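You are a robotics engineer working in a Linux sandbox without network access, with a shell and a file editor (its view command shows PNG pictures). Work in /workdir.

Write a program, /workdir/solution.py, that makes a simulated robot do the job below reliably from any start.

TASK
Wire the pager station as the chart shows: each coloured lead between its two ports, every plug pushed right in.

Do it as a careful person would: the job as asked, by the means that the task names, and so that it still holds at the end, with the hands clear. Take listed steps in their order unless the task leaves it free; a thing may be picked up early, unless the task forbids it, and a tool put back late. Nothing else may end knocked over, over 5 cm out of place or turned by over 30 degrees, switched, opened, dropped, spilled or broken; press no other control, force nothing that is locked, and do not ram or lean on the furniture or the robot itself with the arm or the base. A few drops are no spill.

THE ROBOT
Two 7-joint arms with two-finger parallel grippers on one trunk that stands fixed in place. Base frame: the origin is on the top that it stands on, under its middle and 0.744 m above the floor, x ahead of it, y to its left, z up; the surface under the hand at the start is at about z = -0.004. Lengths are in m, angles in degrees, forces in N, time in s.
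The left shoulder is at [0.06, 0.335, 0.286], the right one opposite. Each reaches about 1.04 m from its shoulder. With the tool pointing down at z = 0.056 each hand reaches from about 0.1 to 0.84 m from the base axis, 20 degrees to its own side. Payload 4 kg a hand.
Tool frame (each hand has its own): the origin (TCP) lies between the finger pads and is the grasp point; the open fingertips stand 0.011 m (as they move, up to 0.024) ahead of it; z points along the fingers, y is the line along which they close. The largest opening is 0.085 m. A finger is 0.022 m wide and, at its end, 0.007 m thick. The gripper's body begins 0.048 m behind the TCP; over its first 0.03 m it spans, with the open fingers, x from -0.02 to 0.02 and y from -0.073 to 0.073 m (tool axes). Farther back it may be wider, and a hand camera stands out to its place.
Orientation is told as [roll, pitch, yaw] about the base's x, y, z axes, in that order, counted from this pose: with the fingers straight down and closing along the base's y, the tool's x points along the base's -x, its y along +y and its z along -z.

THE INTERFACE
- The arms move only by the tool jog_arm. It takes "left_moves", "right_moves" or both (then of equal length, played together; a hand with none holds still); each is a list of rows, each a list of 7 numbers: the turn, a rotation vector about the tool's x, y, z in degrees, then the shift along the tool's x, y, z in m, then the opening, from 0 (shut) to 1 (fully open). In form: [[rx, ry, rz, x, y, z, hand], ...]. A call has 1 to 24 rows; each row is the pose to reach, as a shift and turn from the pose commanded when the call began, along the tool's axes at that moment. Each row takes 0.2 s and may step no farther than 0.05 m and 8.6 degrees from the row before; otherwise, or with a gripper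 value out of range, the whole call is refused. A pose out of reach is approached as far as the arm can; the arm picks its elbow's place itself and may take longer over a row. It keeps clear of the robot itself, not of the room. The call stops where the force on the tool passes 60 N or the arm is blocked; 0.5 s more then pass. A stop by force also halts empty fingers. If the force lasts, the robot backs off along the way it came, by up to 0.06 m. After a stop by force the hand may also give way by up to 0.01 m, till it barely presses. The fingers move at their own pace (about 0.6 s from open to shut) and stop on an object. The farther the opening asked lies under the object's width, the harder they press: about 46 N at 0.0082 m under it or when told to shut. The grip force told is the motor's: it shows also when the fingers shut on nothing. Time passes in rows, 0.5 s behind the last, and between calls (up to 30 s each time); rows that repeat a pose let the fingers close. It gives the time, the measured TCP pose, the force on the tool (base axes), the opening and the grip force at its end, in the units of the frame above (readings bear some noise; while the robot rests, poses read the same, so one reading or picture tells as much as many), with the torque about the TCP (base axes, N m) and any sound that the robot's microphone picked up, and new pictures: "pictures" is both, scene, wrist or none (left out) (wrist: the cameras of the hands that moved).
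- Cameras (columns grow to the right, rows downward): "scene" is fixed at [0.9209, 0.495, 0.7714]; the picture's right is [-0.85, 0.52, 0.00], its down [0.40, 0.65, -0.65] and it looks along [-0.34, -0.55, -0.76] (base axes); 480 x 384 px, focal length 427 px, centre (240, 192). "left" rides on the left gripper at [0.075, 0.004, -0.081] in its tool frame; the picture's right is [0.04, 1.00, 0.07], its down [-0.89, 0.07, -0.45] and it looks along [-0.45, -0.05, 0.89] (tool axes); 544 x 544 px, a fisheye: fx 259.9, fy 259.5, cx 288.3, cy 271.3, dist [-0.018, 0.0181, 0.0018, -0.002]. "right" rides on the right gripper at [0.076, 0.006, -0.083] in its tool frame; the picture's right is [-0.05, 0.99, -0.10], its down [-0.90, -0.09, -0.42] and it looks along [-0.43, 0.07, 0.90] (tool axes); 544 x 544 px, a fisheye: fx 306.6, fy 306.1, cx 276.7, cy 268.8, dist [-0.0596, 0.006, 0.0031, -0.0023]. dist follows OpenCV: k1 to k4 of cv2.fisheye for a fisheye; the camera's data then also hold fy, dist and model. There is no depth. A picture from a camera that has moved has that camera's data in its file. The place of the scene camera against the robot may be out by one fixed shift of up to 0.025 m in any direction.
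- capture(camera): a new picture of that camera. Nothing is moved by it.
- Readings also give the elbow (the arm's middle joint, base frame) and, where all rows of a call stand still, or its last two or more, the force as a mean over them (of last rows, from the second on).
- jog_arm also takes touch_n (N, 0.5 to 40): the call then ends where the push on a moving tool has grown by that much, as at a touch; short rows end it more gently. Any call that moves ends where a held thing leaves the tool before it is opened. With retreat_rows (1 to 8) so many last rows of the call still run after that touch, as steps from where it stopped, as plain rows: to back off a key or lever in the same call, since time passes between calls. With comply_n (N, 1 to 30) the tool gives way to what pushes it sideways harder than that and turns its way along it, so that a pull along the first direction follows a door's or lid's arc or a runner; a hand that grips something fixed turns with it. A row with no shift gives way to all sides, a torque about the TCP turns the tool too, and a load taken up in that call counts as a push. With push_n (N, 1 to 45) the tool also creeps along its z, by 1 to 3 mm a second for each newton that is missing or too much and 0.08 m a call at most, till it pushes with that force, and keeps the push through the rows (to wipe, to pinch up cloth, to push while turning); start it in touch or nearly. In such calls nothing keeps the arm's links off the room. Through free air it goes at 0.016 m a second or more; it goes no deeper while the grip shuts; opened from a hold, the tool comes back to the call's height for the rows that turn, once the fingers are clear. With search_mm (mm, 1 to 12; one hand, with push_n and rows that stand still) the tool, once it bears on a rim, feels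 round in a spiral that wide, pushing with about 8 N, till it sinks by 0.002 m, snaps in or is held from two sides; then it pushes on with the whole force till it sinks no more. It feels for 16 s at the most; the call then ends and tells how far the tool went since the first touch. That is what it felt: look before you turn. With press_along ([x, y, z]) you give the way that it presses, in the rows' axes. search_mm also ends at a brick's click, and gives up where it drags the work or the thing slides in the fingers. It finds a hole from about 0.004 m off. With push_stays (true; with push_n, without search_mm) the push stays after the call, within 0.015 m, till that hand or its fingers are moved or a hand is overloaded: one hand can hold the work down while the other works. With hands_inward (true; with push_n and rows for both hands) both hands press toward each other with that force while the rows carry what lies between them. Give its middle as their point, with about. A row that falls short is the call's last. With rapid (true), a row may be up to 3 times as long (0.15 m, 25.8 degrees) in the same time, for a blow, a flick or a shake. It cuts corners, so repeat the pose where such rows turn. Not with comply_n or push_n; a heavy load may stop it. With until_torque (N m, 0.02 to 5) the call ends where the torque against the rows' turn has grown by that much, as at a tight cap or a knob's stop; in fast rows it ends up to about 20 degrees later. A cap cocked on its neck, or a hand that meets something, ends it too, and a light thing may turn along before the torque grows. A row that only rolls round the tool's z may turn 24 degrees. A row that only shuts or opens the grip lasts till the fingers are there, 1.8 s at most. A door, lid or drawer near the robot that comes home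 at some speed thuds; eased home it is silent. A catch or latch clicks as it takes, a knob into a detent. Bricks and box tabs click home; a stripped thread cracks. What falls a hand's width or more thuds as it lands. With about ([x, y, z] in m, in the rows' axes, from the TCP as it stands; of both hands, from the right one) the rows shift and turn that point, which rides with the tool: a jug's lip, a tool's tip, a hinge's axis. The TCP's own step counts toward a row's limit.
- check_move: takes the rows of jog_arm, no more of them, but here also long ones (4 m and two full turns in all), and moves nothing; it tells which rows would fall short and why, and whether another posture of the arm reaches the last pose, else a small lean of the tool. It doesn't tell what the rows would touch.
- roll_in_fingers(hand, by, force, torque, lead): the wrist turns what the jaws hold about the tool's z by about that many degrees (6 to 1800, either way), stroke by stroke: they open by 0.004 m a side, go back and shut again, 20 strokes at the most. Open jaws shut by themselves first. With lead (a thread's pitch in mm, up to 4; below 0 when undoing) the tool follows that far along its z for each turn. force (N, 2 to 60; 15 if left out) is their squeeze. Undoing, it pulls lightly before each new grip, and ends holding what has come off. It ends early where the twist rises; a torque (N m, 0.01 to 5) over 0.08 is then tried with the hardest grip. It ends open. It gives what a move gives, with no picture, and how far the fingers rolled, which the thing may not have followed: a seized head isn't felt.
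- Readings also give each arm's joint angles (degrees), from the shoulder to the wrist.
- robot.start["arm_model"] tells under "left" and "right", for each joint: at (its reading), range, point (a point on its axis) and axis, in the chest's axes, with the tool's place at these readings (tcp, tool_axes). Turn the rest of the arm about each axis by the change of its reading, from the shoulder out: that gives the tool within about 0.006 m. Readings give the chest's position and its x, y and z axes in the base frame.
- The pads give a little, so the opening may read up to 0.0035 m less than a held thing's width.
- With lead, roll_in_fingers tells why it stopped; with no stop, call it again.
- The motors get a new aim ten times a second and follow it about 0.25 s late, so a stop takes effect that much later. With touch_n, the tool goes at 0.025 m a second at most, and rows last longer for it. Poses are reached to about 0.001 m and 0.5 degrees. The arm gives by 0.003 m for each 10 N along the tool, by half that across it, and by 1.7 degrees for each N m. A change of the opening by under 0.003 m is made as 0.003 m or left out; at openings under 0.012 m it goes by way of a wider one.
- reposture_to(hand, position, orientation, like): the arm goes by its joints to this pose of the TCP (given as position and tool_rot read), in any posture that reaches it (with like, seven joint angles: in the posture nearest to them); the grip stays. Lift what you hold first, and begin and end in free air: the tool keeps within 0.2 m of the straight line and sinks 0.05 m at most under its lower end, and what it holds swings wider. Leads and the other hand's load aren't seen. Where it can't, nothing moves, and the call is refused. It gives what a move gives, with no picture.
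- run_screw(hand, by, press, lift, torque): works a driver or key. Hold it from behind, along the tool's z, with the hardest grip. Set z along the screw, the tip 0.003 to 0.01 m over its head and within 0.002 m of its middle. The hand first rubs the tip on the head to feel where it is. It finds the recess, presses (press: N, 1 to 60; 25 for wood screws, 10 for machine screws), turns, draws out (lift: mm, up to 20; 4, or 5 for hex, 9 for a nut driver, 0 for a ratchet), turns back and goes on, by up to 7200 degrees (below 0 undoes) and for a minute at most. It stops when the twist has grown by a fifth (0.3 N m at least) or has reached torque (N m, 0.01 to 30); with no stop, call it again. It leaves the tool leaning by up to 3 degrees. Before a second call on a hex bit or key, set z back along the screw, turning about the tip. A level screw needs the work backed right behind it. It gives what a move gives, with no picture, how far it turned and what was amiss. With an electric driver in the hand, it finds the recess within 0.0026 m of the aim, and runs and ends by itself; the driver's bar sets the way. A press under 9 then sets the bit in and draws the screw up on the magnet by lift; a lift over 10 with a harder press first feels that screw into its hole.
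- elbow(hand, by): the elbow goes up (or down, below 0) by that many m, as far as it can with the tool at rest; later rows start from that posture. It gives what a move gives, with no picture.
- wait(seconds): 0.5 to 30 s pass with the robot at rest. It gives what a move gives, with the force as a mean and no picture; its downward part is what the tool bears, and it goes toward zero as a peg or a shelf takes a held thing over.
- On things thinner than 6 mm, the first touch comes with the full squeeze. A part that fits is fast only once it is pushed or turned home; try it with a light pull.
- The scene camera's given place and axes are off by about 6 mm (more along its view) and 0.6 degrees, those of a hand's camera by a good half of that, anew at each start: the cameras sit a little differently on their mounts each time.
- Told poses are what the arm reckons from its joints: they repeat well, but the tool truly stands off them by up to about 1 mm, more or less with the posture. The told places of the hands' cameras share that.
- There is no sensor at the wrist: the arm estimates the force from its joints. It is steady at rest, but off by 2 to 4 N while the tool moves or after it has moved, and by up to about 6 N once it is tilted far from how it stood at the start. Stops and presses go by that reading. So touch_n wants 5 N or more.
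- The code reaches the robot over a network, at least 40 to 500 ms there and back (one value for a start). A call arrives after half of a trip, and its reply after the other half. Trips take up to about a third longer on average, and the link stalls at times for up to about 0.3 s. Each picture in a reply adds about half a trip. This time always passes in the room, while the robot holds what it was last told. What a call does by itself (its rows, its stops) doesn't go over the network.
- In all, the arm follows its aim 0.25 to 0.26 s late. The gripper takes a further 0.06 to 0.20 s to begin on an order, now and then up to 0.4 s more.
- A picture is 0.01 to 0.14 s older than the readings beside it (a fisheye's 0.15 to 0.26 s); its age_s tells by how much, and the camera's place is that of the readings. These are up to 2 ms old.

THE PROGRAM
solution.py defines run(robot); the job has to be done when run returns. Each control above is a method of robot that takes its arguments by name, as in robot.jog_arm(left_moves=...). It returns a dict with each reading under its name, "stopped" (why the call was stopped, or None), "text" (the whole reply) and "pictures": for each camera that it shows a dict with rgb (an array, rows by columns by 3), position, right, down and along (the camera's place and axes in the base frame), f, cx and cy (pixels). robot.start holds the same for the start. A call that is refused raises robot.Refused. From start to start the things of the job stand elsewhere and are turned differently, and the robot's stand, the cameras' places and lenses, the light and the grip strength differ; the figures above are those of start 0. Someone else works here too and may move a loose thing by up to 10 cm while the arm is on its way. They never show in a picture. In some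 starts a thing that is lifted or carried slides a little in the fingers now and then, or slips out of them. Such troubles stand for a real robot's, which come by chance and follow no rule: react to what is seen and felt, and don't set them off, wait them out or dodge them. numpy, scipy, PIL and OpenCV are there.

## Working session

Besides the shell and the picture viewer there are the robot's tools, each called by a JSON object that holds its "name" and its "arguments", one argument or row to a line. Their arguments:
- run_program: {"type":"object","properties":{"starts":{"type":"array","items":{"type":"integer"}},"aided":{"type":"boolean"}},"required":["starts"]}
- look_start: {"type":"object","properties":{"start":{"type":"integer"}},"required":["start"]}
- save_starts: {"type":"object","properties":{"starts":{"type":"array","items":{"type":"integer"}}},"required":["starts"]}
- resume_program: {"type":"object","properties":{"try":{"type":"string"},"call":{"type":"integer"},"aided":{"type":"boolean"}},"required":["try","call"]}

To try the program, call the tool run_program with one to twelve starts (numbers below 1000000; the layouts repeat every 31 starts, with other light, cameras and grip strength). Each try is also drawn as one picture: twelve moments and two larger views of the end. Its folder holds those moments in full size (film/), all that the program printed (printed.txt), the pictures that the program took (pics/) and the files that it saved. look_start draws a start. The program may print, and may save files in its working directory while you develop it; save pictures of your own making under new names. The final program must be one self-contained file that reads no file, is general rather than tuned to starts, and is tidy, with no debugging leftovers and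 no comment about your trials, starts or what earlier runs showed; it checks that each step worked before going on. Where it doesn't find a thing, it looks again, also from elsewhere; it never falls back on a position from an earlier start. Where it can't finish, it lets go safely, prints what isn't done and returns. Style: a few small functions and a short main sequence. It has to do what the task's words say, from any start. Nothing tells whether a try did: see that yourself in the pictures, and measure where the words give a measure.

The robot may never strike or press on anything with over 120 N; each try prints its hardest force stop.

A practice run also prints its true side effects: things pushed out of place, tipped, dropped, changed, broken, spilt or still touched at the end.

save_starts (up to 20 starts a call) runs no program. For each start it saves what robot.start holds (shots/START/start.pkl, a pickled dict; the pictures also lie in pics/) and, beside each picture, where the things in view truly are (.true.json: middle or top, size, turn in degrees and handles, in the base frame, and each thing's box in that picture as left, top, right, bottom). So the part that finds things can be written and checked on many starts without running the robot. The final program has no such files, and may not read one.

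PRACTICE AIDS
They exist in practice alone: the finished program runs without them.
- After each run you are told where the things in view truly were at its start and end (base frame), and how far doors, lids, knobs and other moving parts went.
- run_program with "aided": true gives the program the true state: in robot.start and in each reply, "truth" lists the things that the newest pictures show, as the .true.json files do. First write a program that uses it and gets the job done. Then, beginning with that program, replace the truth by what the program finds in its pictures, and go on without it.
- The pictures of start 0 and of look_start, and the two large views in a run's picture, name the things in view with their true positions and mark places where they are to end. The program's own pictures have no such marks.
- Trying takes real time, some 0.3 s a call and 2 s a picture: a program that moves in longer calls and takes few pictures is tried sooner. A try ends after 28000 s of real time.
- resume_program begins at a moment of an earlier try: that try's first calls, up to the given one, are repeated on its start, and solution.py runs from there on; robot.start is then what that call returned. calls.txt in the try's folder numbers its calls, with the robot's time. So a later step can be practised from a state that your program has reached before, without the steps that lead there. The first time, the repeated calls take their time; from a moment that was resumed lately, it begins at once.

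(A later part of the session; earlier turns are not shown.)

```bash
cd /workdir && head -c 28000 src/6_job.py
```

```text
# ---------------------------------------------------------------- looking at the table

class Bench:
    """The two hands, and what their cameras have told of the table."""

    def __init__(self, robot):
        self.hands = self.left, self.right = Hand(robot, "left"), Hand(robot, "right")
        self.station = self.chart = None
        self.views = []
        self.seated = set()     # ports whose plug is pushed home
        self.laid = {}          # for each lead that was lifted clear, where its far end was laid
        self.tried = []         # places where plugs were sought since the last one was seated

    def other(self, hand):
        return self.left if hand is self.right else self.right

    def hand_for(self, port):
        return self.left if PORTS[port] > 0.06 else self.right

    def open_ports(self, colour=None):
        return [port for port in range(len(PORTS))
                if port not in self.seated and (not colour or colour == self.chart[port])]

    def tries(self, plug):
        return sum(np.linalg.norm(plug.centre - place) < 0.02 for place in self.tried)

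    def make_room(self, hand, place):
        """Sends the other hand aside if it is near the place where this one is going."""
        other = self.other(hand)
        if other.sign * (other.position[1] - place[1]) < 0.27:
            other.withdraw()
            other.hover(np.array([0.45, place[1] + 0.34 * other.sign, 0.26]), attitude(180))

    def survey(self):
        """Both hands look down at the table and find the station."""
        places = np.roll(SURVEY_PLACES, -len(self.tried), axis=0)
        for ahead, aside in (places[0], *places):
            frame = self.station or Station(np.array([0.46, 0.0, 0.0]), 0.0)
            for hand in sorted(self.hands, key=lambda hand: hand.sign * frame.local(hand.position)[1]):
                hand.hover(frame.at([ahead, aside * hand.sign, 0.3]),
                           attitude(frame.yaw + 180, -4 * frame.along))
                hand.opening = FULL_OPENING
            self.views = [hand.look() for hand in self.hands]
            station = find_station(self.views, (self.left.table + self.right.table) / 2, frame)
            self.station = station or self.station
            if station and np.linalg.norm(station.origin - frame.origin) < 0.03:
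                return
        raise Setback("the station is not to be seen")

    def free_spot(self, near, hands, colour=None):
        """A place on the table near another, in easy reach, and clear of leads of other colours."""
        step = 0.002
        area = self.station.at(grid(np.arange(0.04, 0.27, step), np.arange(-0.45, 0.45, step), 0))
        taken = np.max([view.sample((view.leads - view.colours.get(colour, 0)) * view.visible, area)
                        for view in self.views], axis=0) > 0.3
        if colour in self.laid:
            taken |= np.linalg.norm(area - self.laid[colour], axis=-1) < 0.04
        room = ndimage.distance_transform_edt(np.pad(~taken, 1), step)[1:-1, 1:-1]
        way = np.linalg.norm(area - near, axis=-1)
        stretch = sum(np.maximum(np.linalg.norm((area - hand.shoulder)[..., :2], axis=-1), 0.65)
                      for hand in hands)
        return area[peaks(np.minimum(room, 0.06) - 1.5 * way ** 2 - stretch, 1, 1)[0]]

    def calibrate(self, hand):
        """Finds how the hand's camera sits, and the table's height by touch."""
        hand.opening = FULL_OPENING
        station, axes = self.station, attitude(self.station.yaw + 180)
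        for ahead in (0.18, 0.22, 0.15):
            hand.hover(station.at([ahead, 0.2 * hand.sign, 0.09]), axes)
            shift = camera_shift(hand.look(), hand)
            if shift is not None:
                hand.camera_shift = hand.camera_shift + shift
                break
        spot = self.free_spot(station.at([0.14, 0.18 * hand.sign, 0]), [hand])
        self.make_room(hand, spot)
        hand.move(spot + CARRY_HEIGHT * UP, axes)
        hand.opening = 0
        hand.move(spot + 0.05 * UP, axes)
        if not hand.shift(-0.048 * UP, rows=24, touch_n=6)["stopped"]:
            raise Setback("the table was not felt")
        hand.table, hand.calibrated = hand.position[2] - FINGERTIP, True
        hand.withdraw()

    def prepare(self):
        for hand in self.hands:
            if not hand.calibrated:
                self.calibrate(hand)
        self.read_chart()
        self.survey()

    def read_chart(self):
        station = self.station
        hand = self.left if station.origin[1] > 0 else self.right
        hand.opening = FULL_OPENING
        self.make_room(hand, station.origin)
        for ahead, aside in ((-0.09, 0), (-0.08, 0.07), (-0.1, -0.06)):
            hand.reach(station.at([ahead, aside * hand.sign, 0.32]), attitude(station.yaw, 25 * station.along))
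            self.chart = chart_colours(hand.look(), station)
            if self.chart:
                return
        raise Setback("the chart cannot be read")

    def in_port(self, port):
        """The plug that belongs in this port, as it sits there."""
        outward = self.station.outward
        return Plug(self.chart[port], self.station.port(port) + PLUG_HALF_LENGTH * outward, -outward)

    def port_of(self, plug):
        """The port that this plug sticks in, or None."""
        return next((port for port in range(len(PORTS)) if plug.axis @ self.station.outward < -0.9
                     and np.linalg.norm(plug.centre - self.in_port(port).centre) < 0.013), None)

    def filled(self, port):
        """From 0 to 1, how much of the right plug is seen in this port."""
        plug, body = self.in_port(port), grid(np.linspace(-0.011, 0.005, 6), [-0.003, 0, 0.003], 0)
        return max(view.sample(view.colours[plug.colour], plug.at(body + (0, aside, 0))).mean()
                   for view in [self.nearest_view(plug)] for aside in (-0.003, 0, 0.003))

    def nearest_view(self, plug):
        return min(self.views, key=lambda view: np.linalg.norm(view.position - plug.centre))

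    def check_seated(self):
        """Strikes off plugs that have left their ports; after a pop, each has to be pressed again."""
        if any([hand.heard("pop") for hand in self.hands]):
            log('POP')
            self.seated.clear()
        log('filled', [round(float(self.filled(port)), 2) for port in range(10)])
        self.seated = {port for port in self.seated if self.filled(port) > 0.35}

    def without_seated(self, view, but=None):
        for port in self.seated - {but}:
            view.hide(self.in_port(port).at(grid([-0.024, 0.05], [-0.008, 0.008], [-0.004, 0.004])))
        return view

    def loose_plugs(self, colour):
        middle = self.station.at([0.2, 0, PLUG_RADIUS])
        found = [(score - 0.5 * np.linalg.norm(plug.centre - view.position) - 0.1 * self.tries(plug), plug)
                 for view in self.views for score, plug in spot_plugs(view, colour, middle, (0.33, 0.62))]
        return best_apart(found, len(self.open_ports(colour)))

    def handholds(self, hand, place):
        """The seated plugs that the other hand can take while this one works at a place."""
        aside = self.station.local(place)[1]
        return [self.in_port(port) for port in self.seated
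                if self.hand_for(port) is not hand and hand.sign * (aside - PORTS[port]) > 0.16]

    def must_wait(self, plug, port):
        """Whether the plug's lead runs under the station while there is nothing to tip that by."""
        foot = self.station.at(grid(BASE_RIM + 0.004, np.arange(-0.36, 0.36, 0.001), 0.002))
        under = max(view.sample(view.colours[plug.colour] * view.visible, foot).max() for view in self.views)
        return under > 0.4 and not self.handholds(self.hand_for(port), plug.centre)

    def clutter(self, plug):
        return clutter(self.nearest_view(plug), plug, GRIP_PLACES[0])

    def effort(self, plug, port, waiting):
        """Low for a plug that lies free. Leads near the station go before others can cover them, and
        while a hand has a lead that must wait, the other hand goes first."""
        ahead, aside, _ = self.station.local(plug.centre)
        return (10 * self.clutter(plug) + 3 * ahead + 2 * (ahead < 0.035) + 0.5 * abs(aside - PORTS[port])
                + 0.5 * self.tries(plug) - (plug.colour in self.laid)
                + 3 * (port in waiting) + 1.5 * (self.hand_for(port) in map(self.hand_for, waiting)))

    def choices(self, colours):
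        """Each loose plug of these colours that is in sight, with each port that it may go to."""
        behind = self.station.at(grid([-0.6, -0.3, -0.02], np.linspace(-0.35, 0.35, 5), 0))
        for view in self.views:
            self.without_seated(view).hide(behind)
        return [(plug, port) for colour in filter(self.open_ports, colours)
                for plug in self.loose_plugs(colour) for port in self.open_ports(colour)]

    def choose(self):
        """The plug that is best taken next, and its port. A lead is finished before another is begun;
        if its loose end cannot be had, it is taken again by its plugged end."""
        for port in self.open_ports():
            if self.filled(port) > 0.65 and self.tries(self.in_port(port)) < 3:
                return self.in_port(port), port
        begun = [port for port in self.seated
                 if self.open_ports(self.chart[port]) and self.tries(self.in_port(port)) < 3]
        choices = self.choices([self.chart[port] for port in begun] or COLOURS)
        hopeless = self.tried and all(self.tries(plug) >= 3 for plug, _ in choices)
        if begun and (hopeless or len(self.tried) >= 5):
            return self.in_port(begun[0]), begun[0]
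        if not choices:
            self.tried.append(self.station.origin)
            raise Setback("no plug for the open ports is to be seen")
        waiting = [port for plug, port in choices if self.must_wait(plug, port)]
        log('waiting', sorted(set(waiting)))
        return min(choices, key=lambda choice: self.effort(*choice, waiting))

    def examine(self, hand, rough):
        """Looks at a plug from close by; returns it as it lies, how well that fits, and the top view."""
        roomy = self.station.at([0.17, 0.3 * hand.sign, 0])
        beside = min(rough.at([[-0.005, 0.1, 0.09], [-0.005, -0.1, 0.09]]),
                     key=lambda place: np.linalg.norm(place - roomy))
        views = []
        for place in (beside, rough.at([-0.005, 0, 0.09])):
            hand.hover(place, attitude(yaw_of(rough.axis)))
            views.append(self.without_seated(hand.look(), but=self.port_of(rough)))
        plug, fit = locate_plug(views, rough, self.station)
        log('fit', plug, fit)
        if fit < 0.37:
            raise Setback(f"the {plug.colour} plug is not where it was")
        height = PLUG_RADIUS if self.port_of(plug) is None else self.station.scale * PORT_HEIGHT
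        if plug.centre[2] < hand.table + height + 0.0015 and abs(plug.axis[2]) < 0.11:
            plug = Plug(plug.colour, hand.over(plug.centre, height), heading(yaw_of(plug.axis)))
        return plug, fit, views[1]


# ---------------------------------------------------------------- holding the station

def hold_down(hand, station, port):
    """Presses the shut fingertips on a bare part of the station's top, to this hand's side of a port."""
    aside = min((y for y in BARE_TOPS if hand.sign * (y - PORTS[port]) > 0.105), key=lambda y: hand.sign * y)
    axes = attitude(station.yaw + 180, -20 * hand.sign * station.outward)
    above = station.at([-0.035, aside, STATION_HEIGHT]) - FINGERTIP * axes[:, 2] + 0.015 * UP
    hand.opening = 0
    hand.move(hand.over(above + 0.03 * hand.sign * station.along, 0.18), axes)
    hand.move(above, axes, step=0.025)
    if not hand.shift(-0.027 * UP, rows=9, touch_n=TOUCH)["stopped"]:
        raise Setback("the station was not felt")
    hand.shift(0 * UP, rows=5, push_n=HOLD_DOWN_FORCE, push_stays=True,
               press_along=(-UP @ hand.axes).tolist())


def tip(hand, station, angle):
    """Turns the hand, and the station with it, about the station's rear edge."""
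    edge = station.at([-STATION_DEPTH - BASE_RIM, 0, 0])
    turns = turn(-np.linspace(0, angle, 9)[1:, None] * station.along)
    hand.jog([(edge + part @ (hand.position - edge), part @ hand.axes) for part in turns])


@contextmanager
def front_raised(bench, hand, handholds):
    """Keeps the station's front a little off the table, by one of its seated plugs."""
    if not handholds:
        raise Setback("a lead is caught, and the station cannot be tipped yet")
    rough = min(handholds, key=lambda plug: 10 * bench.clutter(plug) + abs(plug.centre[1] - 0.2 * hand.sign))
    hand.withdraw()
    hand.hover(hand.over(rough.centre, 0.2), attitude(bench.station.yaw + 180))
    grasp(hand, bench.examine(hand, rough)[0], GRIP_PLACES[0])
    free = hand.force
    tip(hand, bench.station, TILT)
    log('tipped', bench.station.local(hand.position), hand.force)
    try:
        yield
    finally:
        tip(hand, bench.station, -TILT)
        log('lowered', bench.station.local(hand.position), hand.force - free)
        let_go(hand)
        hand.withdraw()


# ---------------------------------------------------------------- handling leads

def grasp(hand, plug, along):
    """Takes the plug at a place along it; notes how it lies in the tool's frame."""
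    yaw = yaw_of(plug.axis)
    point = plug.at([along, 0, 0])
    axes = hand.reaching(point + 0.02 * UP, attitude(yaw, swing(heading(yaw), plug.axis)))
    position = point - (FINGERTIP - 0.006) * axes[:, 2]
    lowest = position[2] - abs(axes[2]) @ (PAD_HALF_WIDTH, PLUG_OPENING / 2 + 0.007, FINGERTIP)
    position = position + max(hand.table + 0.001 - lowest, 0) * UP
    hand.opening = PLUG_OPENING
    hand.move(position + 0.075 * UP, axes)
    hand.move(position + 0.02 * UP, axes, within=0.001, touch_n=TOUCH)
    hand.move(position, axes, step=0.004, within=0.0035, touch_n=TOUCH)
    miss = hand.position - position
    hand.grip(0)
    centre, axis = (plug.centre - hand.position) @ hand.axes, plug.axis @ hand.axes
    hand.held = Plug(plug.colour, centre * (1, 0, 1), unit(axis * (1, 0, 1)))
    log('grasp', along, hand.held, hand.width, (miss * 1000).round(1))
    check_grip(hand)


def check_grip(hand):
    if abs(hand.width - 2 * PLUG_RADIUS) > 0.0018:
        raise Setback(f"the {hand.held.colour} plug is not properly between the fingers")


def check_slide(hand, view, scale):
    """Makes sure by a picture that the plug still lies in the fingers as it was taken."""
    check_grip(hand)
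    plug = hand.plug
    (slide, _), match = maximise(lambda by: outline_match(view, replace(plug, centre=plug.at([*by, 0])), scale),
                                 [0, 0], [0.002, 0.0005])
    log('slide', slide * 1000, match)
    if match < 0.33 or abs(slide) > 0.0035:
        raise Setback(f"the {plug.colour} plug has slid in the fingers")


def squarely_held(plug):
    """Whether this grip can push the plug home."""
    return -0.011 < plug.centre[0] < 0.0015 and plug.centre[2] < 0.0215 and abs(plug.axis[2]) < 0.15


def let_go(hand):
    hand.grip(PLUG_OPENING + 0.006)
    hand.held = None


def lift_clear(bench, hand):
    """Lifts a lead by its plug till it hangs free; the other hand helps if it lies under the station."""
    aloft = bench.station.at([0.15, bench.station.local(hand.position)[1], HANGING_HEIGHT])
    axes = hand.reaching(aloft, hand.upright)
    if not hand.reach(aloft, axes, touch_n=TOUCH):
        log('caught', bench.station.local(hand.position), hand.force)
        check_grip(hand)
        with front_raised(bench, bench.other(hand), bench.handholds(hand, hand.position)):
            hand.move(aloft, axes, touch_n=CORD_FORCE)
    check_grip(hand)


def lay_out(bench, hand, port):
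    """Lowers a hanging lead so that its far plug comes to lie on a free spot."""
    station, colour = bench.station, hand.held.colour
    far_port = max(bench.open_ports(colour), key=lambda other: abs(other - port))
    spot = bench.free_spot(station.at([0.2, PORTS[port], 0]), {hand, bench.hand_for(far_port)}, colour)
    bench.laid[colour] = spot
    log('spot', station.local(spot))
    for place in (hand.position, spot, station.port(port)):
        bench.make_room(hand, place)
    for place in (hand.over(spot - 0.04 * station.outward, HANGING_HEIGHT),
                  station.at([0.06, PORTS[port], 0.25]), station.at([0.06, PORTS[port], CARRY_HEIGHT])):
        hand.hover(place, attitude(station.yaw + 180), step=0.015)


def carry(bench, hand, place, axes):
    """Takes the plug over a place, slowly, so that a caught cord is felt."""
    hand.move(hand.over(hand.position, CARRY_HEIGHT), hand.axes, touch_n=CORD_FORCE)
    bench.make_room(hand, place)
    hand.hover(hand.over(place, CARRY_HEIGHT), axes, touch_n=CORD_FORCE)


def put_down(bench, hand):
    """Lays the held plug on a free spot near its port, or as near to that as its cord allows."""
    if hand.width > 0.002 and bench.port_of(hand.plug) is None:
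        own = bench.hand_for(bench.chart.index(hand.held.colour))
        spot = bench.free_spot(hand.over(hand.position, 0), {hand, own}, hand.held.colour)
        log('put down', bench.station.local(spot))
        hand.relax(0)
        with suppress(Setback):
            carry(bench, hand, spot, hand.upright)
        hand.relax(0)
        hand.reach(hand.over(hand.position, FINGERTIP + 0.004), hand.axes, touch_n=TOUCH)
    let_go(hand)


def stand_back(bench):
    """Empties the hands and lifts them clear."""
    for hand in sorted(bench.hands, key=lambda hand: hand.held is not None):
        if hand.held:
            put_down(bench, hand)
        hand.withdraw()


# ---------------------------------------------------------------- plugging

def pose_for(hand, station, front, sag=SAG):
    """The hand's pose that holds its plug square to the station, with the body's front there."""
    level = turn(swing(hand.held.axis, np.array([-1.0, 0, 0])))
    axes = attitude(station.yaw + 180, sag * station.along) @ level
    return front - axes @ hand.held.front, axes


def sight_port(hand, station, port):
    """Looks past the held plug at the port; returns the port's mouth."""
    for aside in (0.06, -0.06, 0.075):
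        place = station.at([0.03, PORTS[port] + aside * hand.sign, 0.075])
        hand.move(*pose_for(hand, station, place), touch_n=CORD_FORCE)
        view = hand.look()
        check_slide(hand, view, station.scale)
        mouth = find_port(view, station, port)
        log('port', port, None if mouth is None else (station.local(mouth) - station.local(station.port(port))) * 1000)
        if mouth is not None:
            return mouth
    raise Setback(f"port {port + 1} is not where it was")


def bear_on(hand, station, force, tilt=0):
    """One step towards feeling just this force, with the held plug kept square to the station."""
    step = np.clip(GIVE * (hand.force - force), -0.004, 0.004)
    hand.jog([(hand.position + step, pose_for(hand, station, 0, tilt)[1])], about=hand.held.front.tolist())


def pull(hand, station, force):
    """Pulls the held plug away from the station with up to this force; tells whether it came."""
    free, start = hand.force, hand.position
    for _ in range(14):
        bear_on(hand, station, free - force * station.outward)
        if (hand.position - start) @ station.outward > 0.02:
            hand.heard("pop")
            return True
    hand.relax(free)
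    return False


def push_home(hand, station):
    """Feels for the hole ahead of the held plug, then pushes and rocks it; tells whether it snapped in."""
    free, n = hand.force, STATE['n']
    hand.heard("snap")
    hand.shift(0 * UP, rows=3, push_n=SEARCH_FORCE, search_mm=7, about=hand.held.front.tolist(),
               press_along=(-station.outward @ hand.axes).tolist())
    for force, tilt in product(SEATING_FORCES, ROCKING):
        if "snap" in hand.sounds:
            break
        bear_on(hand, station, free + force * station.outward, tilt)
    log('snap', "snap" in hand.sounds, STATE['n'] - n, hand.force)
    hand.relax(free)
    return hand.heard("snap")


def plug_in(bench, hand, port):
    station, colour = bench.station, hand.held.colour
    carry(bench, hand, station.at([0.06, PORTS[port], 0]), attitude(station.yaw + 180))
    mouth = sight_port(hand, station, port)
    hold_down(bench.other(hand), station, port)
    position, axes = pose_for(hand, station, mouth + 0.026 * station.outward - 0.001 * UP)
    hand.move(position + 0.04 * UP + 0.005 * station.outward, axes)
    hand.move(position, axes, step=0.015, within=0.001)
    check_grip(hand)
    if push_home(hand, station):
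        bench.seated.add(port)
        bench.tried.clear()
    elif pull(hand, station, TOUCH):
        raise Setback(f"the {colour} plug did not go into port {port + 1}")
    let_go(hand)


def press_again(bench, hand, port):
    """Pushes home a plug that already sticks in its port: it has to click or to hold a light pull."""
    station = bench.station
    hold_down(bench.other(hand), station, port)
    if not any(push_home(hand, station) or not pull(hand, station, TOUCH) for _ in range(2)):
        raise Setback(f"the {hand.held.colour} plug was loose in port {port + 1}")
    bench.seated.add(port)
    bench.tried.clear()
    let_go(hand)


def unplug(bench, hand, port):
    hold_down(bench.other(hand), bench.station, port)
    came = pull(hand, bench.station, UNPLUGGING_FORCE)
    if hand.heard("pop") or came:
        bench.seated.discard(port)
    if not came:
        raise Setback(f"the plug does not come out of port {port + 1}")
    bench.laid.pop(hand.held.colour, None)
    bench.tried.clear()
    bench.make_room(hand, hand.position)


def handle(bench, rough, port):
    """Takes a plug and plugs it in. From a doubtful grip it is left to be put down and taken anew."""
    own = bench.hand_for(port)
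    hand = own if np.linalg.norm((rough.centre - own.shoulder)[:2]) < 0.85 else bench.other(own)
    wanted = GRIP_PLACES[bench.tries(rough) % len(GRIP_PLACES)]
    bench.tried.append(rough.centre)
    bench.make_room(hand, rough.centre)
    plug, fit, view = bench.examine(hand, rough)
    sticks_in = bench.port_of(plug)
    places = np.arange(-0.027, 0.018, 0.002) if sticks_in is None else np.arange(-0.011, -0.002, 0.002)
    along = min(places, key=lambda along: clutter(view, plug, along) + 2.5 * abs(along - wanted))
    log('clutter', [round(float(clutter(view, plug, a)), 3) for a in (along, wanted)])
    grasp(hand, plug, along)
    if sticks_in == port and port not in bench.seated:
        return press_again(bench, hand, port)
    if sticks_in is not None:
        unplug(bench, hand, sticks_in)
    elif clutter(view, plug, along) > 0.06:
        raise Setback(f"a cord may be caught with the {plug.colour} plug")
    if plug.colour not in bench.laid:
        lift_clear(bench, hand)
        lay_out(bench, hand, port)
    if hand is own and fit > 0.55 and squarely_held(hand.held):
        plug_in(bench, hand, port)


def run(robot):
    bench = Bench(robot)
    for _ in range(ROUNDS):
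        try:
            stand_back(bench)
            bench.survey()
            if not bench.chart:
                bench.prepare()
            bench.check_seated()
            if not bench.open_ports():
                print("All leads are plugged in.")
                return
            handle(bench, *bench.choose())
        except (Setback, robot.Refused) as trouble:
            print(f"Looking again: {trouble}.")
    stand_back(bench)
    print("Not done: no plug is seated in port", ", ".join(str(port + 1) for port in bench.open_ports()))
```

```bash
cd /workdir && cat dev/logtail.py dev/build.sh dev/lg.sh dev/mv.sh dev/resume.sh dev/ed.py; ls dev; ls runs | tail -15
```

```text
# ---- development only
import pickle, time
np.set_printoptions(suppress=True, precision=4, linewidth=200)
def log(*a):
    with open('log.txt','a') as f: f.write(' '.join(('%.4f'%x if isinstance(x,float) else str(x)) for x in a)+'\n')
STATE={'n':0,'t':0,'views':0}
_jog=Hand.jog
def _jog2(self,poses,**o):
    r=_jog(self,poses,**o); STATE['n']+=1; STATE['t']=r['time_s']; STATE['reply']=r
    ex=[l[:150] for l in r['text'].split('\n') if not l.startswith(('left_','right_','chest','time_s','right joints','left joints'))]
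    with open('moves.txt','a') as f: f.write(f"{STATE['n']} t={r['time_s']} {self.side[0]} n={len(poses)} {self.position} err={((self.position-poses[-1][0])*1000).round(1)} {r[self.side+'_tool_rot']} F={self.force} w={self.width} J={np.round(r[self.side+'_joint angles']).astype(int)} {o or ''} {ex or ''}\n")
    return r
Hand.jog=_jog2
_look=Hand.look
def _look2(self):
    v=_look(self); v.n=STATE['n']
    with open('views.pkl','ab') as f: pickle.dump(dict(n=v.n,t=STATE['t'],side=self.side,pic={k:(x if k!='rgb' else cv2.imencode('.png',x)[1]) for k,x in v.lens.items()},position=self.position,axes=self.axes,width=self.width,shift=self.camera_shift,table=self.table,truth=STATE['reply'].get('truth'),tag=__import__('sys')._getframe(1).f_code.co_name),f)
    return v
Hand.look=_look2
import builtins
def print(*a):
    log('PRINT',STATE['n'],STATE['t'],*a)
def _wrap(name):
    f=getattr(Bench,name)
    def g(self,*a):
        t=time.process_time()
        try:
            r=f(self,*a)
        finally:
            if name=='survey': log('survey n',STATE['n'],'t',STATE['t'],self.station,sorted(self.seated))
            if name=='calibrate': log('calib',a[0].side,a[0].camera_shift*1000,a[0].table)
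        if name=='choose': log('==== choose',r,'cpu %.1f'%(time.process_time()-t))
        return r
    setattr(Bench,name,g)
for _n in ('survey','calibrate','choose'): _wrap(_n)
def snap(bench):
    p=bench.left.robot.capture(camera='scene')['pictures']['scene']['rgb']; cv2.imwrite('s_%03d.png'%STATE['n'],p[...,::-1])
RESUME=None
_sb=stand_back
def stand_back(b):
    global RESUME
    if RESUME:
        d=eval(RESUME,{**globals(),'array':np.array,'float32':np.float32}); RESUME=None
        for h,x in zip(b.hands,d.pop('hands')): h.__dict__.update(x)
        b.__dict__.update(d)
    with open('states.txt','a') as f: f.write(str(STATE['n'])+' '+repr(dict(hands=[{k:getattr(h,k) for k in ('camera_shift','table','held','opening','calibrated')} for h in b.hands],**{k:getattr(b,k) for k in ('station','chart','seated','laid','tried')})).replace('\n','')+'\n')
    _sb(b)
_run=run
def run(robot):
    try: _run(robot)
    finally:
        L=open('log.txt').read().split('\n')
        builtins.print('t',STATE['t'],'calls',STATE['n'],'|',' | '.join(l[6:].replace('Looking again: ','') for l in L if l.startswith('PRINT'))[:700])
#!/bin/bash
cd /workdir && cat src/*.py dev/logtail.py > solution.py && [ -n "$1" ] && echo "$1" >> solution.py; python3 -c "import ast;ast.parse(open('/workdir/solution.py').read())"
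#!/bin/bash
python3 - "$@" <<'P'
import sys,re
s=open(sys.argv[1]+'/log.txt').read()
s=re.sub(r'\n  push ',' |',s); s=re.sub(r"Plug\(colour='(\w+)', centre=array\((.*?)\), axis=array\((.*?)\)\)",r'\1 \2 \3',s)
s=re.sub(r'np\.float64\((-?\d+\.\d{0,3})\d*\)',r'\1',s); s=re.sub(r'(\.\d)000\b',r'\1',s); s=s.replace('Station(origin=array','').replace(',',''); s=re.sub(' +',' ',s)
print(s)
P
#!/bin/bash
sed -n "$2p" $1/moves.txt | sed -E "s/'(press_along|about)': \[[^]]*\],?//g; s/; the commanded pose.*'(, 'heard|\])/\1/; s/the force on the tool changed by as much as was asked.*/TOUCH/; s/\{'pictures': 'wrist'\}/PIC/" | tr -s ' ' | sed -E "s,J=\[[^]]*\],,; s, t=[0-9.]+,,; s,\{ *\},," | cut -c1-${3:-260}
#!/bin/bash
# resume.sh run call rounds
/workdir/dev/build.sh "ROUNDS=$3
RESUME=\"\"\"$(grep "^$2 " /workdir/runs/$1/states.txt | head -1 | cut -d' ' -f2-)\"\"\""
def edit(name,*pairs):
    import glob
    p=glob.glob(f'/workdir/src/{name}*')[0] if name[0].isdigit() else name; s=open(p).read()
    for a,b in zip(pairs[::2],pairs[1::2]):
        if isinstance(a,tuple):
            i=s.index(a[0]); j=s.index(a[1],i+1) if a[1] else len(s); s=s[:i]+b+s[j:]
        else:
            assert s.count(a)==1,(s.count(a),a); s=s.replace(a,b)
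    open(p,'w').write(s)
ba.pkl
ba.py
base.py
build.sh
cam.py
chart.py
col.py
ed.py
exp1.py
exp2.py
exp3.py
fing.py
fing2.py
inhand.py
lg.sh
loc.py
logtail.py
m.png
m2.png
mont.py
mv.sh
plg.py
ports.py
raw.py
resume.sh
show.py
snaps.py
src_v1
stat.py
stn.py
stn2.py
tops.py
vw.py
021_start43
022_start43
023_start43
024_start71
024_start74
024_start76
024_start79
024_start81
024_start86
024_start87
024_start88
024_start90
024_start92
024_start94
024_start95
```

```bash
cd /workdir && dev/lg.sh runs/024_start74 | cut -c1-200 | head -150
```

```text
survey n 10 t 21.1 ([0.4895 0.0073 0. ]) yaw=1.712 scale=0.950) []
calib left [-4.0823 1.307 -1.4131] -0.0020
calib right [-4.4065 -2.5155 -2.7159] -0.0021
survey n 31 t 71.0 ([ 0.4867 0.0086 -0.002 ]) yaw=2.591 scale=0.969) []
filled [0.0 0.0 0.0 0.0 0.0 0.0 0.0 0.0 0.0 0.09]
waiting [0 2 6 7 8 9]
==== choose (green [ 0.7059 -0.0611 0.0035] [0.9397 0.342 0. ] 3) cpu 2.4
fit green [ 0.7028 -0.0596 0.0047] [ 0.9172 0.3984 -0.0094] 0.7853
clutter [0.0 0.0]
grasp -0.0030 green [-0.0026 -0. 0.0208] [-0.9978 -0. 0.0662] 0.0104 [0.4 0.3 0.7]
spot [ 0.138 -0.022 0. ]
slide 1.1093 0.6706
port 3 [2.1082 0.6455 0. ]
snap True 1 [1.3 0.6 0. ]
survey n 67 t 165.6 ([ 0.4861 0.0086 -0.002 ]) yaw=2.492 scale=0.969) [3]
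filled [0.0 0.0 0.0 1.0 0.0 0.0 0.0 0.0 0.0 0.14]
waiting []
==== choose (green [ 0.6439 -0.009 0.0035] [-0.6428 0.766 0. ] 1) cpu 0.3
fit green [ 0.6447 -0.0084 0.0033] [-0.5748 0.8182 -0.0134] 0.8516
clutter [0.0 0.0]
grasp -0.0030 green [-0.0034 -0. 0.0201] [-1. -0. 0.0035] 0.0104 [-0.4 -0.6 0.3]
slide 0.7705 0.6577
port 1 [3.8991 0.7721 0. ]
snap True 1 [ 1.3 1.3 -0.1]
survey n 95 t 227.2 ([ 0.487 0.0088 -0.002 ]) yaw=2.596 scale=0.969) [1 3]
filled [0.0 1.0 0.0 1.0 0.0 0.0 0.0 0.0 0.0 0.28]
waiting [0 2]
==== choose (yellow [0.6207 0.2076 0.0035] [0.9848 0.1736 0. ] 7) cpu 1.2
fit yellow [0.6244 0.209 0.0019] [0.9707 0.2361 0.0454] 0.7581
clutter [0.0 0.0]
grasp -0.0030 yellow [-0.0034 0. 0.0199] [-1. -0. 0.] 0.0112 [-0.4 -0. 0.3]
caught [0.1449 0.1988 0.0958] [-1.2 0.8 1.2]
fit green [ 0.5129 -0.1922 0.0315] [-0.9986 -0.0468 0.024 ] 0.8191
grasp -0.0030 green [-0.0036 0. 0.0179] [-1. -0. -0.007] 0.0104 [ 0.5 0.1 -0.4]
tipped [ 0.0098 -0.2088 0.0683] [ 5.3 1.5 -13.8]
lowered [ 0.0173 -0.2089 0.0545] [ -4.1 -1.6 -10.9]
spot [0.2 0.16 0. ]
slide -0.4615 0.7315
port 7 [-1.9866 -1.1398 -0. ]
snap True 1 [ 1.6 1.1 -1.4]
survey n 140 t 337.7 ([ 0.4847 0.0074 -0.002 ]) yaw=2.029 scale=0.969) [1 3 7]
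filled [0.0 1.0 0.0 1.0 0.0 0.0 0.0 0.99 0.0 0.15]
waiting []
==== choose (yellow [0.6814 0.1653 0.0035] [0.6428 0.766 0. ] 6) cpu 0.3
fit yellow [0.6833 0.1678 0.0021] [0.5772 0.8164 0.0195] 0.7706
clutter [0.0 0.0]
grasp -0.0030 yellow [-0.0031 -0. 0.0197] [-1. 0. 0.0035] 0.0104 [-0.4 0.3 -0.2]
slide 0.0856 0.6496
port 6 [-0.5626 0.3621 -0. ]
snap True 1 [ 2. 0. -1.7]
survey n 169 t 407.6 ([ 0.4847 0.0076 -0.002 ]) yaw=2.229 scale=0.970) [1 3 6 7]
filled [0.0 1.0 0.0 1.0 0.0 0.0 1.0 1.0 0.0 0.0]
waiting []
==== choose (blue [ 0.6366 -0.0723 0.0035] [0.9848 0.1736 0. ] 2) cpu 0.9
fit blue [ 0.6364 -0.0703 0.0044] [ 0.9942 0.1053 -0.0218] 0.8381
clutter [0.0 0.0]
grasp -0.0030 blue [-0.0025 -0. 0.0191] [-1. -0. 0.] 0.0108 [ 0.4 0.1 -0.6]
caught [ 0.1458 -0.0853 0.0769] [-1.5 0.5 -1.2]
fit yellow [0.4894 0.163 0.0296] [0.9901 0.1277 0.0583] 0.4342
PRINT 187 450.8 Looking again: the left hand did not get to its place.
put down [ 0.14 -0.062 0. ]
survey n 202 t 482.3 ([ 0.4847 0.0079 -0.002 ]) yaw=2.109 scale=0.969) [1 3 6 7]
filled [0.0 1.0 0.0 1.0 0.0 0.0 1.0 0.99 0.0 0.03]
waiting []
==== choose (purple [0.6185 0.355 0.0035] [0.9848 0.1736 0. ] 9) cpu 0.9
fit purple [0.6218 0.3569 0.0037] [ 0.9802 0.1972 -0.0168] 0.7699
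clutter [0.0 0.0]
grasp -0.0030 purple [-0.0026 0. 0.0202] [-1. 0. -0.0035] 0.0108 [ 0.6 -0.1 0.7]
caught [0.1465 0.3524 0.1172] [-2.5 -0.5 -1.7]
fit green [ 0.5095 -0.1931 0.0318] [-0.9987 -0.0514 0.007 ] 0.8154
grasp -0.0030 green [-0.0037 0. 0.0185] [-1. -0. -0.007] 0.0104 [ 0.3 -0.2 0.1]
tipped [ 0.0106 -0.2089 0.0692] [ 5.8 4.6 -13.3]
lowered [ 0.0176 -0.2091 0.0537] [-4.7 -0.7 2.7]
spot [0.2 0.3 0. ]
slide 0.7210 0.7880
port 9 [-1.3981 -0.8973 0. ]
snap True 1 [ 1. 3. -0.7]
survey n 247 t 596.4 ([ 0.4831 0.0064 -0.002 ]) yaw=1.507 scale=0.969) [1 3 6 7 9]
filled [0.0 1.0 0.0 1.0 0.0 0.0 0.99 1.0 0.0 1.0]
waiting []
==== choose (purple [0.6755 0.2975 0.0035] [ 0.9397 -0.342 0. ] 8) cpu 0.3
fit purple [0.68 0.2988 0.0032] [ 0.9492 -0.3147 0.0044] 0.7828
clutter [0.0 0.0]
grasp -0.0030 purple [-0.0028 0. 0.019 ] [-1. -0. 0.0035] 0.0104 [ 0.1 -0.1 -0.6]
slide -0.4046 0.7656
port 8 [-1.9822 0.3827 0. ]
snap True 1 [ 1.5 1.9 -2.8]
survey n 277 t 663.5 ([ 0.4822 0.0062 -0.002 ]) yaw=1.179 scale=0.969) [1 3 6 7 8 9]
filled [0.0 1.0 0.0 1.0 0.0 0.0 1.0 0.99 1.0 1.0]
waiting []
==== choose (blue [ 0.6461 -0.0518 0.0035] [0.9848 0.1736 0. ] 2) cpu 0.7
fit blue [ 0.6459 -0.0499 0.0056] [ 0.9626 0.2322 -0.1397] 0.8192
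clutter [0.0 0.0]
grasp -0.0030 blue [-0.0032 -0. 0.0181] [-0.9994 -0. 0.0337] 0.0108 [-0.6 0.8 -0.5]
caught [ 0.1594 -0.0613 0.0725] [-3.2 -0.6 -0.9]
fit purple [0.4817 0.2129 0.0322] [-0.9983 0.0579 -0.0107] 0.3882
PRINT 294 699.3 Looking again: the left hand did not get to its place.
put down [ 0.16 -0.06 0. ]
survey n 310 t 726.7 ([ 0.4866 0.0077 -0.002 ]) yaw=2.307 scale=0.968) [1 3 6 7 8 9]
filled [0.0 1.0 0.0 1.0 0.0 0.0 1.0 1.0 1.0 1.0]
waiting []
==== choose (red [ 0.7522 -0.249 0.0035] [0.766 0.6428 0. ] 4) cpu 0.6
fit red [ 0.7521 -0.2464 0.0026] [ 0.7477 0.664 -0.002 ] 0.7765
clutter [0.0 0.0]
grasp -0.0030 red [-0.0028 0. 0.0211] [-0.9974 0. 0.0715] 0.0108 [ 0.2 -0.3 -0.3]
spot [ 0.13 -0.008 0. ]
slide 0.0536 0.6809
port 4 [ 1.8373 0.7511 -0. ]
snap True 1 [ 2.1 0.2 -1.9]
survey n 343 t 820.5 ([ 0.4863 0.0076 -0.002 ]) yaw=2.154 scale=0.969) [1 3 4 6 7 8 9]
filled [0.0 1.0 0.0 1.0 0.97 0.0 1.0 1.0 1.0 1.0]
waiting []
==== choose (red [0.6246 0.0398 0.0035] [0.1736 0.9848 0. ] 5) cpu 0.2
fit red [0.6225 0.041 0.0047] [ 0.1203 0.9917 -0.0448] 0.7726
clutter [0.0 0.0]
grasp -0.0030 red [-0.0022 0. 0.0202] [-1. -0. -0.] 0.0112 [0.6 0.6 0.3]
slide 0.7978 0.6061
port 5 [ 1.6666 0.7939 -0. ]
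snap True 1 [ 1.5 0.2 -0.9]
survey n 374 t 884.6 ([ 0.4857 0.0076 -0.002 ]) yaw=2.097 scale=0.969) [1 3 4 5 6 7 8 9]
filled [0.0 1.0 0.0 1.0 0.99 0.95 1.0 1.0 1.0 1.0]
waiting []
==== choose (blue [ 0.657 -0.0413 0.0035] [0.9397 0.342 0. ] 2) cpu 0.3
fit blue [ 0.6546 -0.0406 0.0045] [ 0.9535 0.2985 -0.0422] 0.8067
clutter [0.08 0.08]
grasp -0.0030 blue [-0.0027 -0. 0.0197] [-1. -0. -0.007] 0.0104 [-0.2 -0.6 -0.1]
PRINT 384 906.4 Looking again: a cord may be caught with the blue plug.
put down [ 0.134 -0.014 0. ]
survey n 395 t 928.8 ([ 0.4861 0.0075 -0.002 ]) yaw=2.129 scale=0.968) [1 3 4 5 6 7 8 9]
filled [0.0 1.0 0.0 1.0 1.0 0.93 1.0 0.99 1.0 1.0]
waiting []
==== choose (blue [ 0.6437 -0.1253 0.0035] [0.9848 0.1736 0. ] 2) cpu 0.4
fit blue [ 0.6421 -0.1237 0.0042] [ 0.9923 0.1216 -0.0217] 0.8099
clutter [0.099 0.106]
grasp -0.0010 blue [ 0. -0. 0.0221] [-1. -0. 0.007] 0.0104 [ 0.7 -0.7 2.5]
PRINT 404 949.1 Looking again: a cord may be caught with the blue plug.
put down [ 0.128 -0.224 0. ]
survey n 418 t 978.0 ([ 0.4866 0.0076 -0.002 ]) yaw=2.178 scale=0.968) [1 3 4 5 6 7 8 9]
filled [0.0 1.0 0.0 1.0 0.97 0.93 0.99 0.98 1.0 1.0]
waiting []
==== choose (blue [ 0.6487 -0.1925 0.0035] [ 0.9848 -0.1736 0. ] 2) cpu 0.4
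fit blue [ 0.6484 -0.1906 0.0078] [ 0.9429 -0.2364 -0.2347] 0.7693
clutter [0.052 0.057]
grasp -0.0010 blue [-0.0012 -0. 0.0193] [-1. -0. 0.0013] 0.0104 [-0.3 -0.6 1. ]
caught [ 0.1572 -0.2092 0.0639] [-2.7 1.7 -0.9]
fit purple [0.4911 0.2148 0.0324] [0.9938 0.1113 0.0031] 0.3891
PRINT 436 1016.4 Looking again: the left hand did not get to its place.
put down [ 0.184 -0.264 0. ]
survey n 447 t 1042.6 ([ 0.4854 0.0076 -0.002 ]) yaw=1.921 scale=0.969) [1 3 4 5 6 7 8 9]
filled [0.0 1.0 0.0 1.0 0.99 0.94 1.0 1.0 1.0 1.0]
```

```bash
cd /workdir && cat dev/vw.py dev/loc.py dev/ports.py dev/show.py dev/tops.py dev/raw.py
```

```text
import sys,glob,pickle,types; sys.path.insert(0,'/workdir/dev')
from mont import mont
exec(''.join(open(f).read() for f in sorted(glob.glob('/workdir/src/*.py'))))
np.set_printoptions(suppress=True, precision=4, linewidth=200)
def records(run):
    out=[]
    with open(run+'/views.pkl','rb') as f:
        while True:
            try: out.append(pickle.load(f))
            except EOFError: return out
def mk(r):
    pic=dict(r['pic']); pic['rgb']=cv2.imdecode(pic['rgb'],1)
    h=types.SimpleNamespace(position=r['position'],axes=r['axes'],width=r['width'],camera_shift=r['shift'],table=r['table'],side=r['side'],sign=1 if r['side']=='left' else -1)
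    v=View(pic,h); v.hand=h; v.rec=r; v.bgr=pic['rgb'][...,::-1].copy(); return v
BGR={'red':(0,0,255),'yellow':(0,220,255),'green':(0,200,0),'blue':(255,100,0),'purple':(255,0,200)}
def paint(v):
    im=sum(v.colours[c][...,None]*np.array(BGR[c]) for c in BGR)+((1-v.leads)*v.grey*(0.2+0.3*v.visible))[...,None]
    return np.clip(im,0,255).astype(np.uint8)
import sys,time; sys.path.insert(0,'/workdir/dev')
from ports import *
import re
for run in sys.argv[1:]:
    R=[r for r in records(run) if r['tag']=='examine']
    k=float(re.findall(r'scale=(?:np.float64\()?([\d.]+)',open(run+'/log.txt').read())[-1])
    for a,b in zip(R[::2],R[1::2]):
        V=[mk(a),mk(b)]; mid=b['position'].copy(); mid[2]=a['table']+PLUG_RADIUS
        pl=min([t for t in b['truth'] if 'plug' in t['name']],key=lambda t:np.linalg.norm(np.array(t['centre'])[:2]-mid[:2]))
        t=time.time(); p,f=locate_plug(V,Plug(pl['name'].split()[0],mid,heading(0)),Station(np.array([0,0,a['table']]),0,k))
        print(run[-7:],b['n'],p.colour,round(f,2),((p.centre-pl['centre'])*1000).round(1),'z',round((pl['centre'][2]-a['table'])*1000),'yaw',round(wrap(yaw_of(p.axis)-pl['yaw']+90)),'pitch',round(np.degrees(np.arcsin(p.axis[2])),1),90-pl['tilt'],a['side'][0],round(((a['position']-b['position'])@b['axes'])[1],1))
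import sys; sys.path.insert(0,'/workdir/dev')
exec(open('/workdir/dev/vw.py').read())
def true_station(T):
    s=[t for t in T if t['name']=='pager station']
    if not s: return None
    s=s[0]; yaw=wrap(s['yaw']-90,-90) if abs(wrap(s['yaw']-90))<90 else wrap(s['yaw']+90); k=s['size'][0]/.714
    c=np.array(s['centre']); c[2]=s['foot_top_z'][0]
    return Station(c+k*0.057*heading(yaw),yaw,k)
if __name__=='__main__':
    R=[r for r in records(sys.argv[1]) if r['tag']=='sight_port']
    ims=[]
    for r in R:
        v=mk(r); ts=true_station(r['truth'])
        pl=min([t for t in r['truth'] if 'plug' in t['name']],key=lambda t:np.linalg.norm(np.array(t['centre'])-r['position']))
        print(r['n'],r['side'],pl['name'],((np.array(pl['centre'])-r['position'])@r['axes']*1000).round(1),pl['tilt'],pl['foot_top_z'],yaw_and_lean(r['axes'])[1].round(1))
        ims.append(v.bgr[200:480,130:430])
    mont(ims[:18],'dev/m.png',6,1.0)
"""show.py run lo hi [tag] : raw pictures"""
import sys; sys.path.insert(0,'/workdir/dev')
exec(open('/workdir/dev/vw.py').read())
ims=[]; import os; FULL=os.environ.get("FULL")
for spec in sys.argv[1:]:
    run,lo,hi,*tag=spec.split(':')
    for r in records('/workdir/runs/'+run):
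        if int(lo)<=r['n']<=int(hi) and (not tag or r['tag'] in tag):
            im=cv2.imdecode(r['pic']['rgb'],1)[::1,::1,::-1]; im=cv2.resize(im,(400,400),interpolation=cv2.INTER_AREA) if FULL else im[60:460,80:480]
            im=(255*np.clip(im/np.percentile(im,85,axis=(0,1))*0.85,0,1)**0.8).astype(np.uint8).copy()
            cv2.putText(im,f"{run[9:]}:{r['n']} {r['tag']}",(3,18),0,0.6,(0,0,255),2); ims.append(im)
mont(ims,'/workdir/dev/m.png',4,1.0)
"""top views of each survey: tops.py run[:first:last] ..."""
import sys; sys.path.insert(0,'/workdir/dev')
exec(open('/workdir/dev/vw.py').read())
import re
ims=[]
for spec in sys.argv[1:]:
  run,lo,hi=(spec.split(':')+[10,9999])[:3]; name=run.split('start')[1]; run='/workdir/runs/'+run
  R=[r for r in records(run) if r['tag']=='survey']
  m=re.search(r'survey.*?array\(\[(.*?)\]\), yaw=(?:np.float64\()?([-\d.]+)',open(run+'/log.txt').read().split('calib')[-1])
  st=Station(np.array([float(x) for x in m[1].split(',')]),float(m[2]))
  for a,b in zip(R[::2],R[1::2]):
    if not int(lo)<=b['n']<=int(hi): continue
    P=st.at(grid(np.arange(0.35,-0.03,-0.0022),np.arange(0.45,-0.45,-0.0022),0.012))
    out=[]
    for r in (a,b):
        v=mk(r); px=np.float32(v.pixels(P)); im=cv2.remap(v.bgr,px[...,0],px[...,1],cv2.INTER_CUBIC)
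        out.append(np.clip(im*(190/np.median(im,axis=(0,1))),0,255).astype(np.uint8))
    w=out[0].shape[1]//2; im=np.hstack([out[0][:,:w],out[1][:,w:]]).copy()
    cv2.putText(im,f"{name}:{b['n']}",(3,30),0,0.55,(0,0,0),2); im[:,-2:]=0; ims.append(im)
mont(ims,'/workdir/dev/m.png',4,1.0)
"""raw.py run:n ... : picture and colour masks"""
import sys; sys.path.insert(0,'/workdir/dev')
exec(open('/workdir/dev/vw.py').read())
A=[];B=[]
for spec in sys.argv[1:]:
    run,*ns=spec.split(':')
    for r in records('/workdir/runs/'+run):
        if str(r['n']) in ns:
            v=mk(r); im=v.bgr.copy(); cv2.putText(im,f"{run[9:]}:{r['n']} {r['tag']}",(3,24),0,0.9,(0,0,255),2); A.append(im); B.append(paint(v))
mont(A+B,'/workdir/dev/m.png',len(A),0.72)
```

```bash
cd /workdir && dev/lg.sh runs/024_start74 | cut -c1-200 | tail -n +150 | grep -v "^filled\|^waiting"
```

```text
==== choose (blue [ 0.6537 -0.0344 0.0035] [0.9397 0.342 0. ] 2) cpu 0.4
fit blue [ 0.653 -0.0336 0.0054] [ 0.9361 0.3173 -0.1521] 0.8253
clutter [0.075 0.075]
grasp -0.0250 blue [-0.0251 -0. 0.0187] [-0.9994 -0. 0.0357] 0.0072 [-0.4 0.6 -0.5]
PRINT 458 1065.3 Looking again: the blue plug is not properly between the fingers.
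put down [ 0.132 -0.01 0. ]
survey n 469 t 1087.5 ([ 0.4864 0.0076 -0.002 ]) yaw=2.097 scale=0.969) [1 3 4 5 6 7 8 9]
==== choose (blue [ 0.6516 -0.1734 0.0035] [ 0.9848 -0.1736 0. ] 2) cpu 0.5
fit blue [ 0.6525 -0.1723 0.009 ] [ 0.9674 -0.0938 -0.2354] 0.8014
clutter [0.093 0.093]
grasp -0.0250 blue [-0.0249 -0. 0.0181] [-1. -0. 0.0038] 0.0068 [ 0.1 -0. -0.1]
PRINT 477 1106.7 Looking again: the blue plug is not properly between the fingers.
put down [ 0.104 -0.252 0. ]
survey n 488 t 1131.6 ([ 0.4869 0.0078 -0.002 ]) yaw=2.304 scale=0.968) [1 3 4 5 6 7 8 9]
==== choose (blue [ 0.6564 -0.174 0.0035] [ 0.9848 -0.1736 0. ] 2) cpu 0.4
fit blue [ 0.6556 -0.1713 0.0088] [ 0.9644 -0.1637 -0.2078] 0.7725
clutter [0.082 0.082]
grasp -0.0250 blue [-0.0255 -0. 0.019 ] [-1. 0. -0.0036] 0.0072 [-0.2 0.7 0.7]
PRINT 496 1149.9 Looking again: the blue plug is not properly between the fingers.
put down [ 0.124 -0.256 0. ]
survey n 507 t 1171.0 ([ 0.4859 0.0075 -0.002 ]) yaw=2.047 scale=0.968) [1 3 4 5 6 7 8 9]
==== choose (blue [ 0.6571 -0.1691 0.0035] [ 0.9848 -0.1736 0. ] 2) cpu 0.4
fit blue [ 0.6587 -0.1683 0.0075] [ 0.9385 -0.2262 -0.2608] 0.7473
clutter [0.0 0.008]
grasp 0.0150 blue [0.0144 0. 0.0205] [-0.9937 -0. 0.1117] 0.0108 [-0.2 0.1 -0.5]
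caught [ 0.1772 -0.1891 0.0887] [-2.5 2.2 -0.1]
fit purple [0.4819 0.2141 0.0296] [-0.9566 0.0476 0.2876] 0.3916
PRINT 524 1205.0 Looking again: the left hand did not get to its place.
put down [ 0.198 -0.234 0. ]
survey n 539 t 1232.3 ([ 0.4948 0.0095 -0.002 ]) yaw=3.916 scale=0.968) [1 3 4 5 6 7 8 9]
==== choose (blue [ 0.6836 -0.2072 0.0035] [ 0.766 -0.6428 0. ] 0) cpu 0.3
fit blue [ 0.6835 -0.2047 0.0056] [ 0.8198 -0.5527 -0.1499] 0.8205
clutter [0.0 0.0]
grasp -0.0030 blue [-0.0029 -0. 0.0185] [-1. 0. 0.0073] 0.0104 [ 0.4 0.7 -0.4]
caught [ 0.1716 -0.2304 0.0781] [-1.9 2.6 -1.4]
fit purple [0.4837 0.2167 0.0306] [-0.9171 0.0472 0.3958] 0.3887
PRINT 555 1266.3 Looking again: the left hand did not get to its place.
put down [ 0.182 -0.266 0. ]
survey n 571 t 1293.6 ([ 0.5154 0.0099 -0.002 ]) yaw=6.977 scale=0.967) [1 3 4 5 6 7 8 9]
==== choose (blue [ 0.7 -0.2386 0.0035] [ 0.5 -0.866 0. ] 0) cpu 0.5
fit blue [ 0.701 -0.2359 0.0046] [ 0.5599 -0.7983 -0.2217] 0.7057
clutter [0.0 0.0]
grasp -0.0030 blue [-0.0031 0. 0.0195] [-1. 0. 0.0037] 0.0101 [ 0.3 -0.1 0.2]
caught [ 0.154 -0.272 0.0809] [-2.5 2.4 -1.1]
fit purple [0.4946 0.2159 0.0321] [-0.9172 -0.0202 0.398 ] 0.3934
PRINT 587 1328.1 Looking again: the left hand did not get to its place.
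put down [ 0.158 -0.29 0. ]
survey n 602 t 1354.0 ([ 0.5295 0.0063 -0.002 ]) yaw=8.431 scale=0.968) [1 3 4 5 6 7 8 9]
==== choose (blue [ 0.7077 -0.2508 0.0035] [ 0.342 -0.9397 0. ] 0) cpu 0.3
fit blue [ 0.7075 -0.2492 0.0048] [ 0.2522 -0.9388 -0.2347] 0.7467
clutter [0.0 0.0]
grasp -0.0250 blue [-0.0249 -0. 0.0183] [-1. -0. 0.003] 0.0072 [ 0.1 -0.4 0.1]
PRINT 610 1371.1 Looking again: the blue plug is not properly between the fingers.
put down [ 0.138 -0.294 0. ]
survey n 628 t 1402.5 ([ 0.5298 0.0064 -0.002 ]) yaw=8.502 scale=0.968) [1 3 4 5 6 7 8 9]
==== choose (blue [ 0.7063 -0.2384 0.0035] [-0. -1. 0.] 0) cpu 0.4
fit blue [ 0.7068 -0.2373 0.0029] [-0.0508 -0.9953 -0.0822] 0.7655
clutter [0.0 0.0]
grasp 0.0130 blue [ 0.0132 -0. 0.02 ] [-1. 0. 0.0035] 0.0104 [ 0.2 -0.1 0.4]
caught [ 0.138 -0.2838 0.0899] [-1. 2.5 -1.4]
fit purple [0.5019 0.211 0.0302] [-0.8956 -0.0194 0.4445] 0.3742
PRINT 644 1435.0 Looking again: the left hand did not get to its place.
put down [ 0.138 -0.286 0. ]
survey n 657 t 1456.4 ([ 0.5296 0.0062 -0.002 ]) yaw=8.481 scale=0.967) [1 3 4 5 6 7 8 9]
==== choose (blue [ 0.7044 -0.2298 0.0035] [-0.1736 -0.9848 0. ] 0) cpu 0.4
fit blue [ 0.7046 -0.2272 0.0039] [-0.2824 -0.9543 -0.0981] 0.7860
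clutter [0.0 0.0]
grasp 0.0130 blue [0.0131 0. 0.0198] [-1. 0. 0.0017] 0.0104 [-0.6 0.1 -0. ]
caught [ 0.1341 -0.2726 0.0879] [-2.3 1.7 -1.4]
fit purple [0.5036 0.2113 0.0314] [-0.9346 -0.0537 0.3517] 0.4039
PRINT 676 1490.2 Looking again: the left hand did not get to its place.
put down [ 0.134 -0.276 0. ]
PRINT 685 1503.9 Not done: no plug is seated in port 1 3
```

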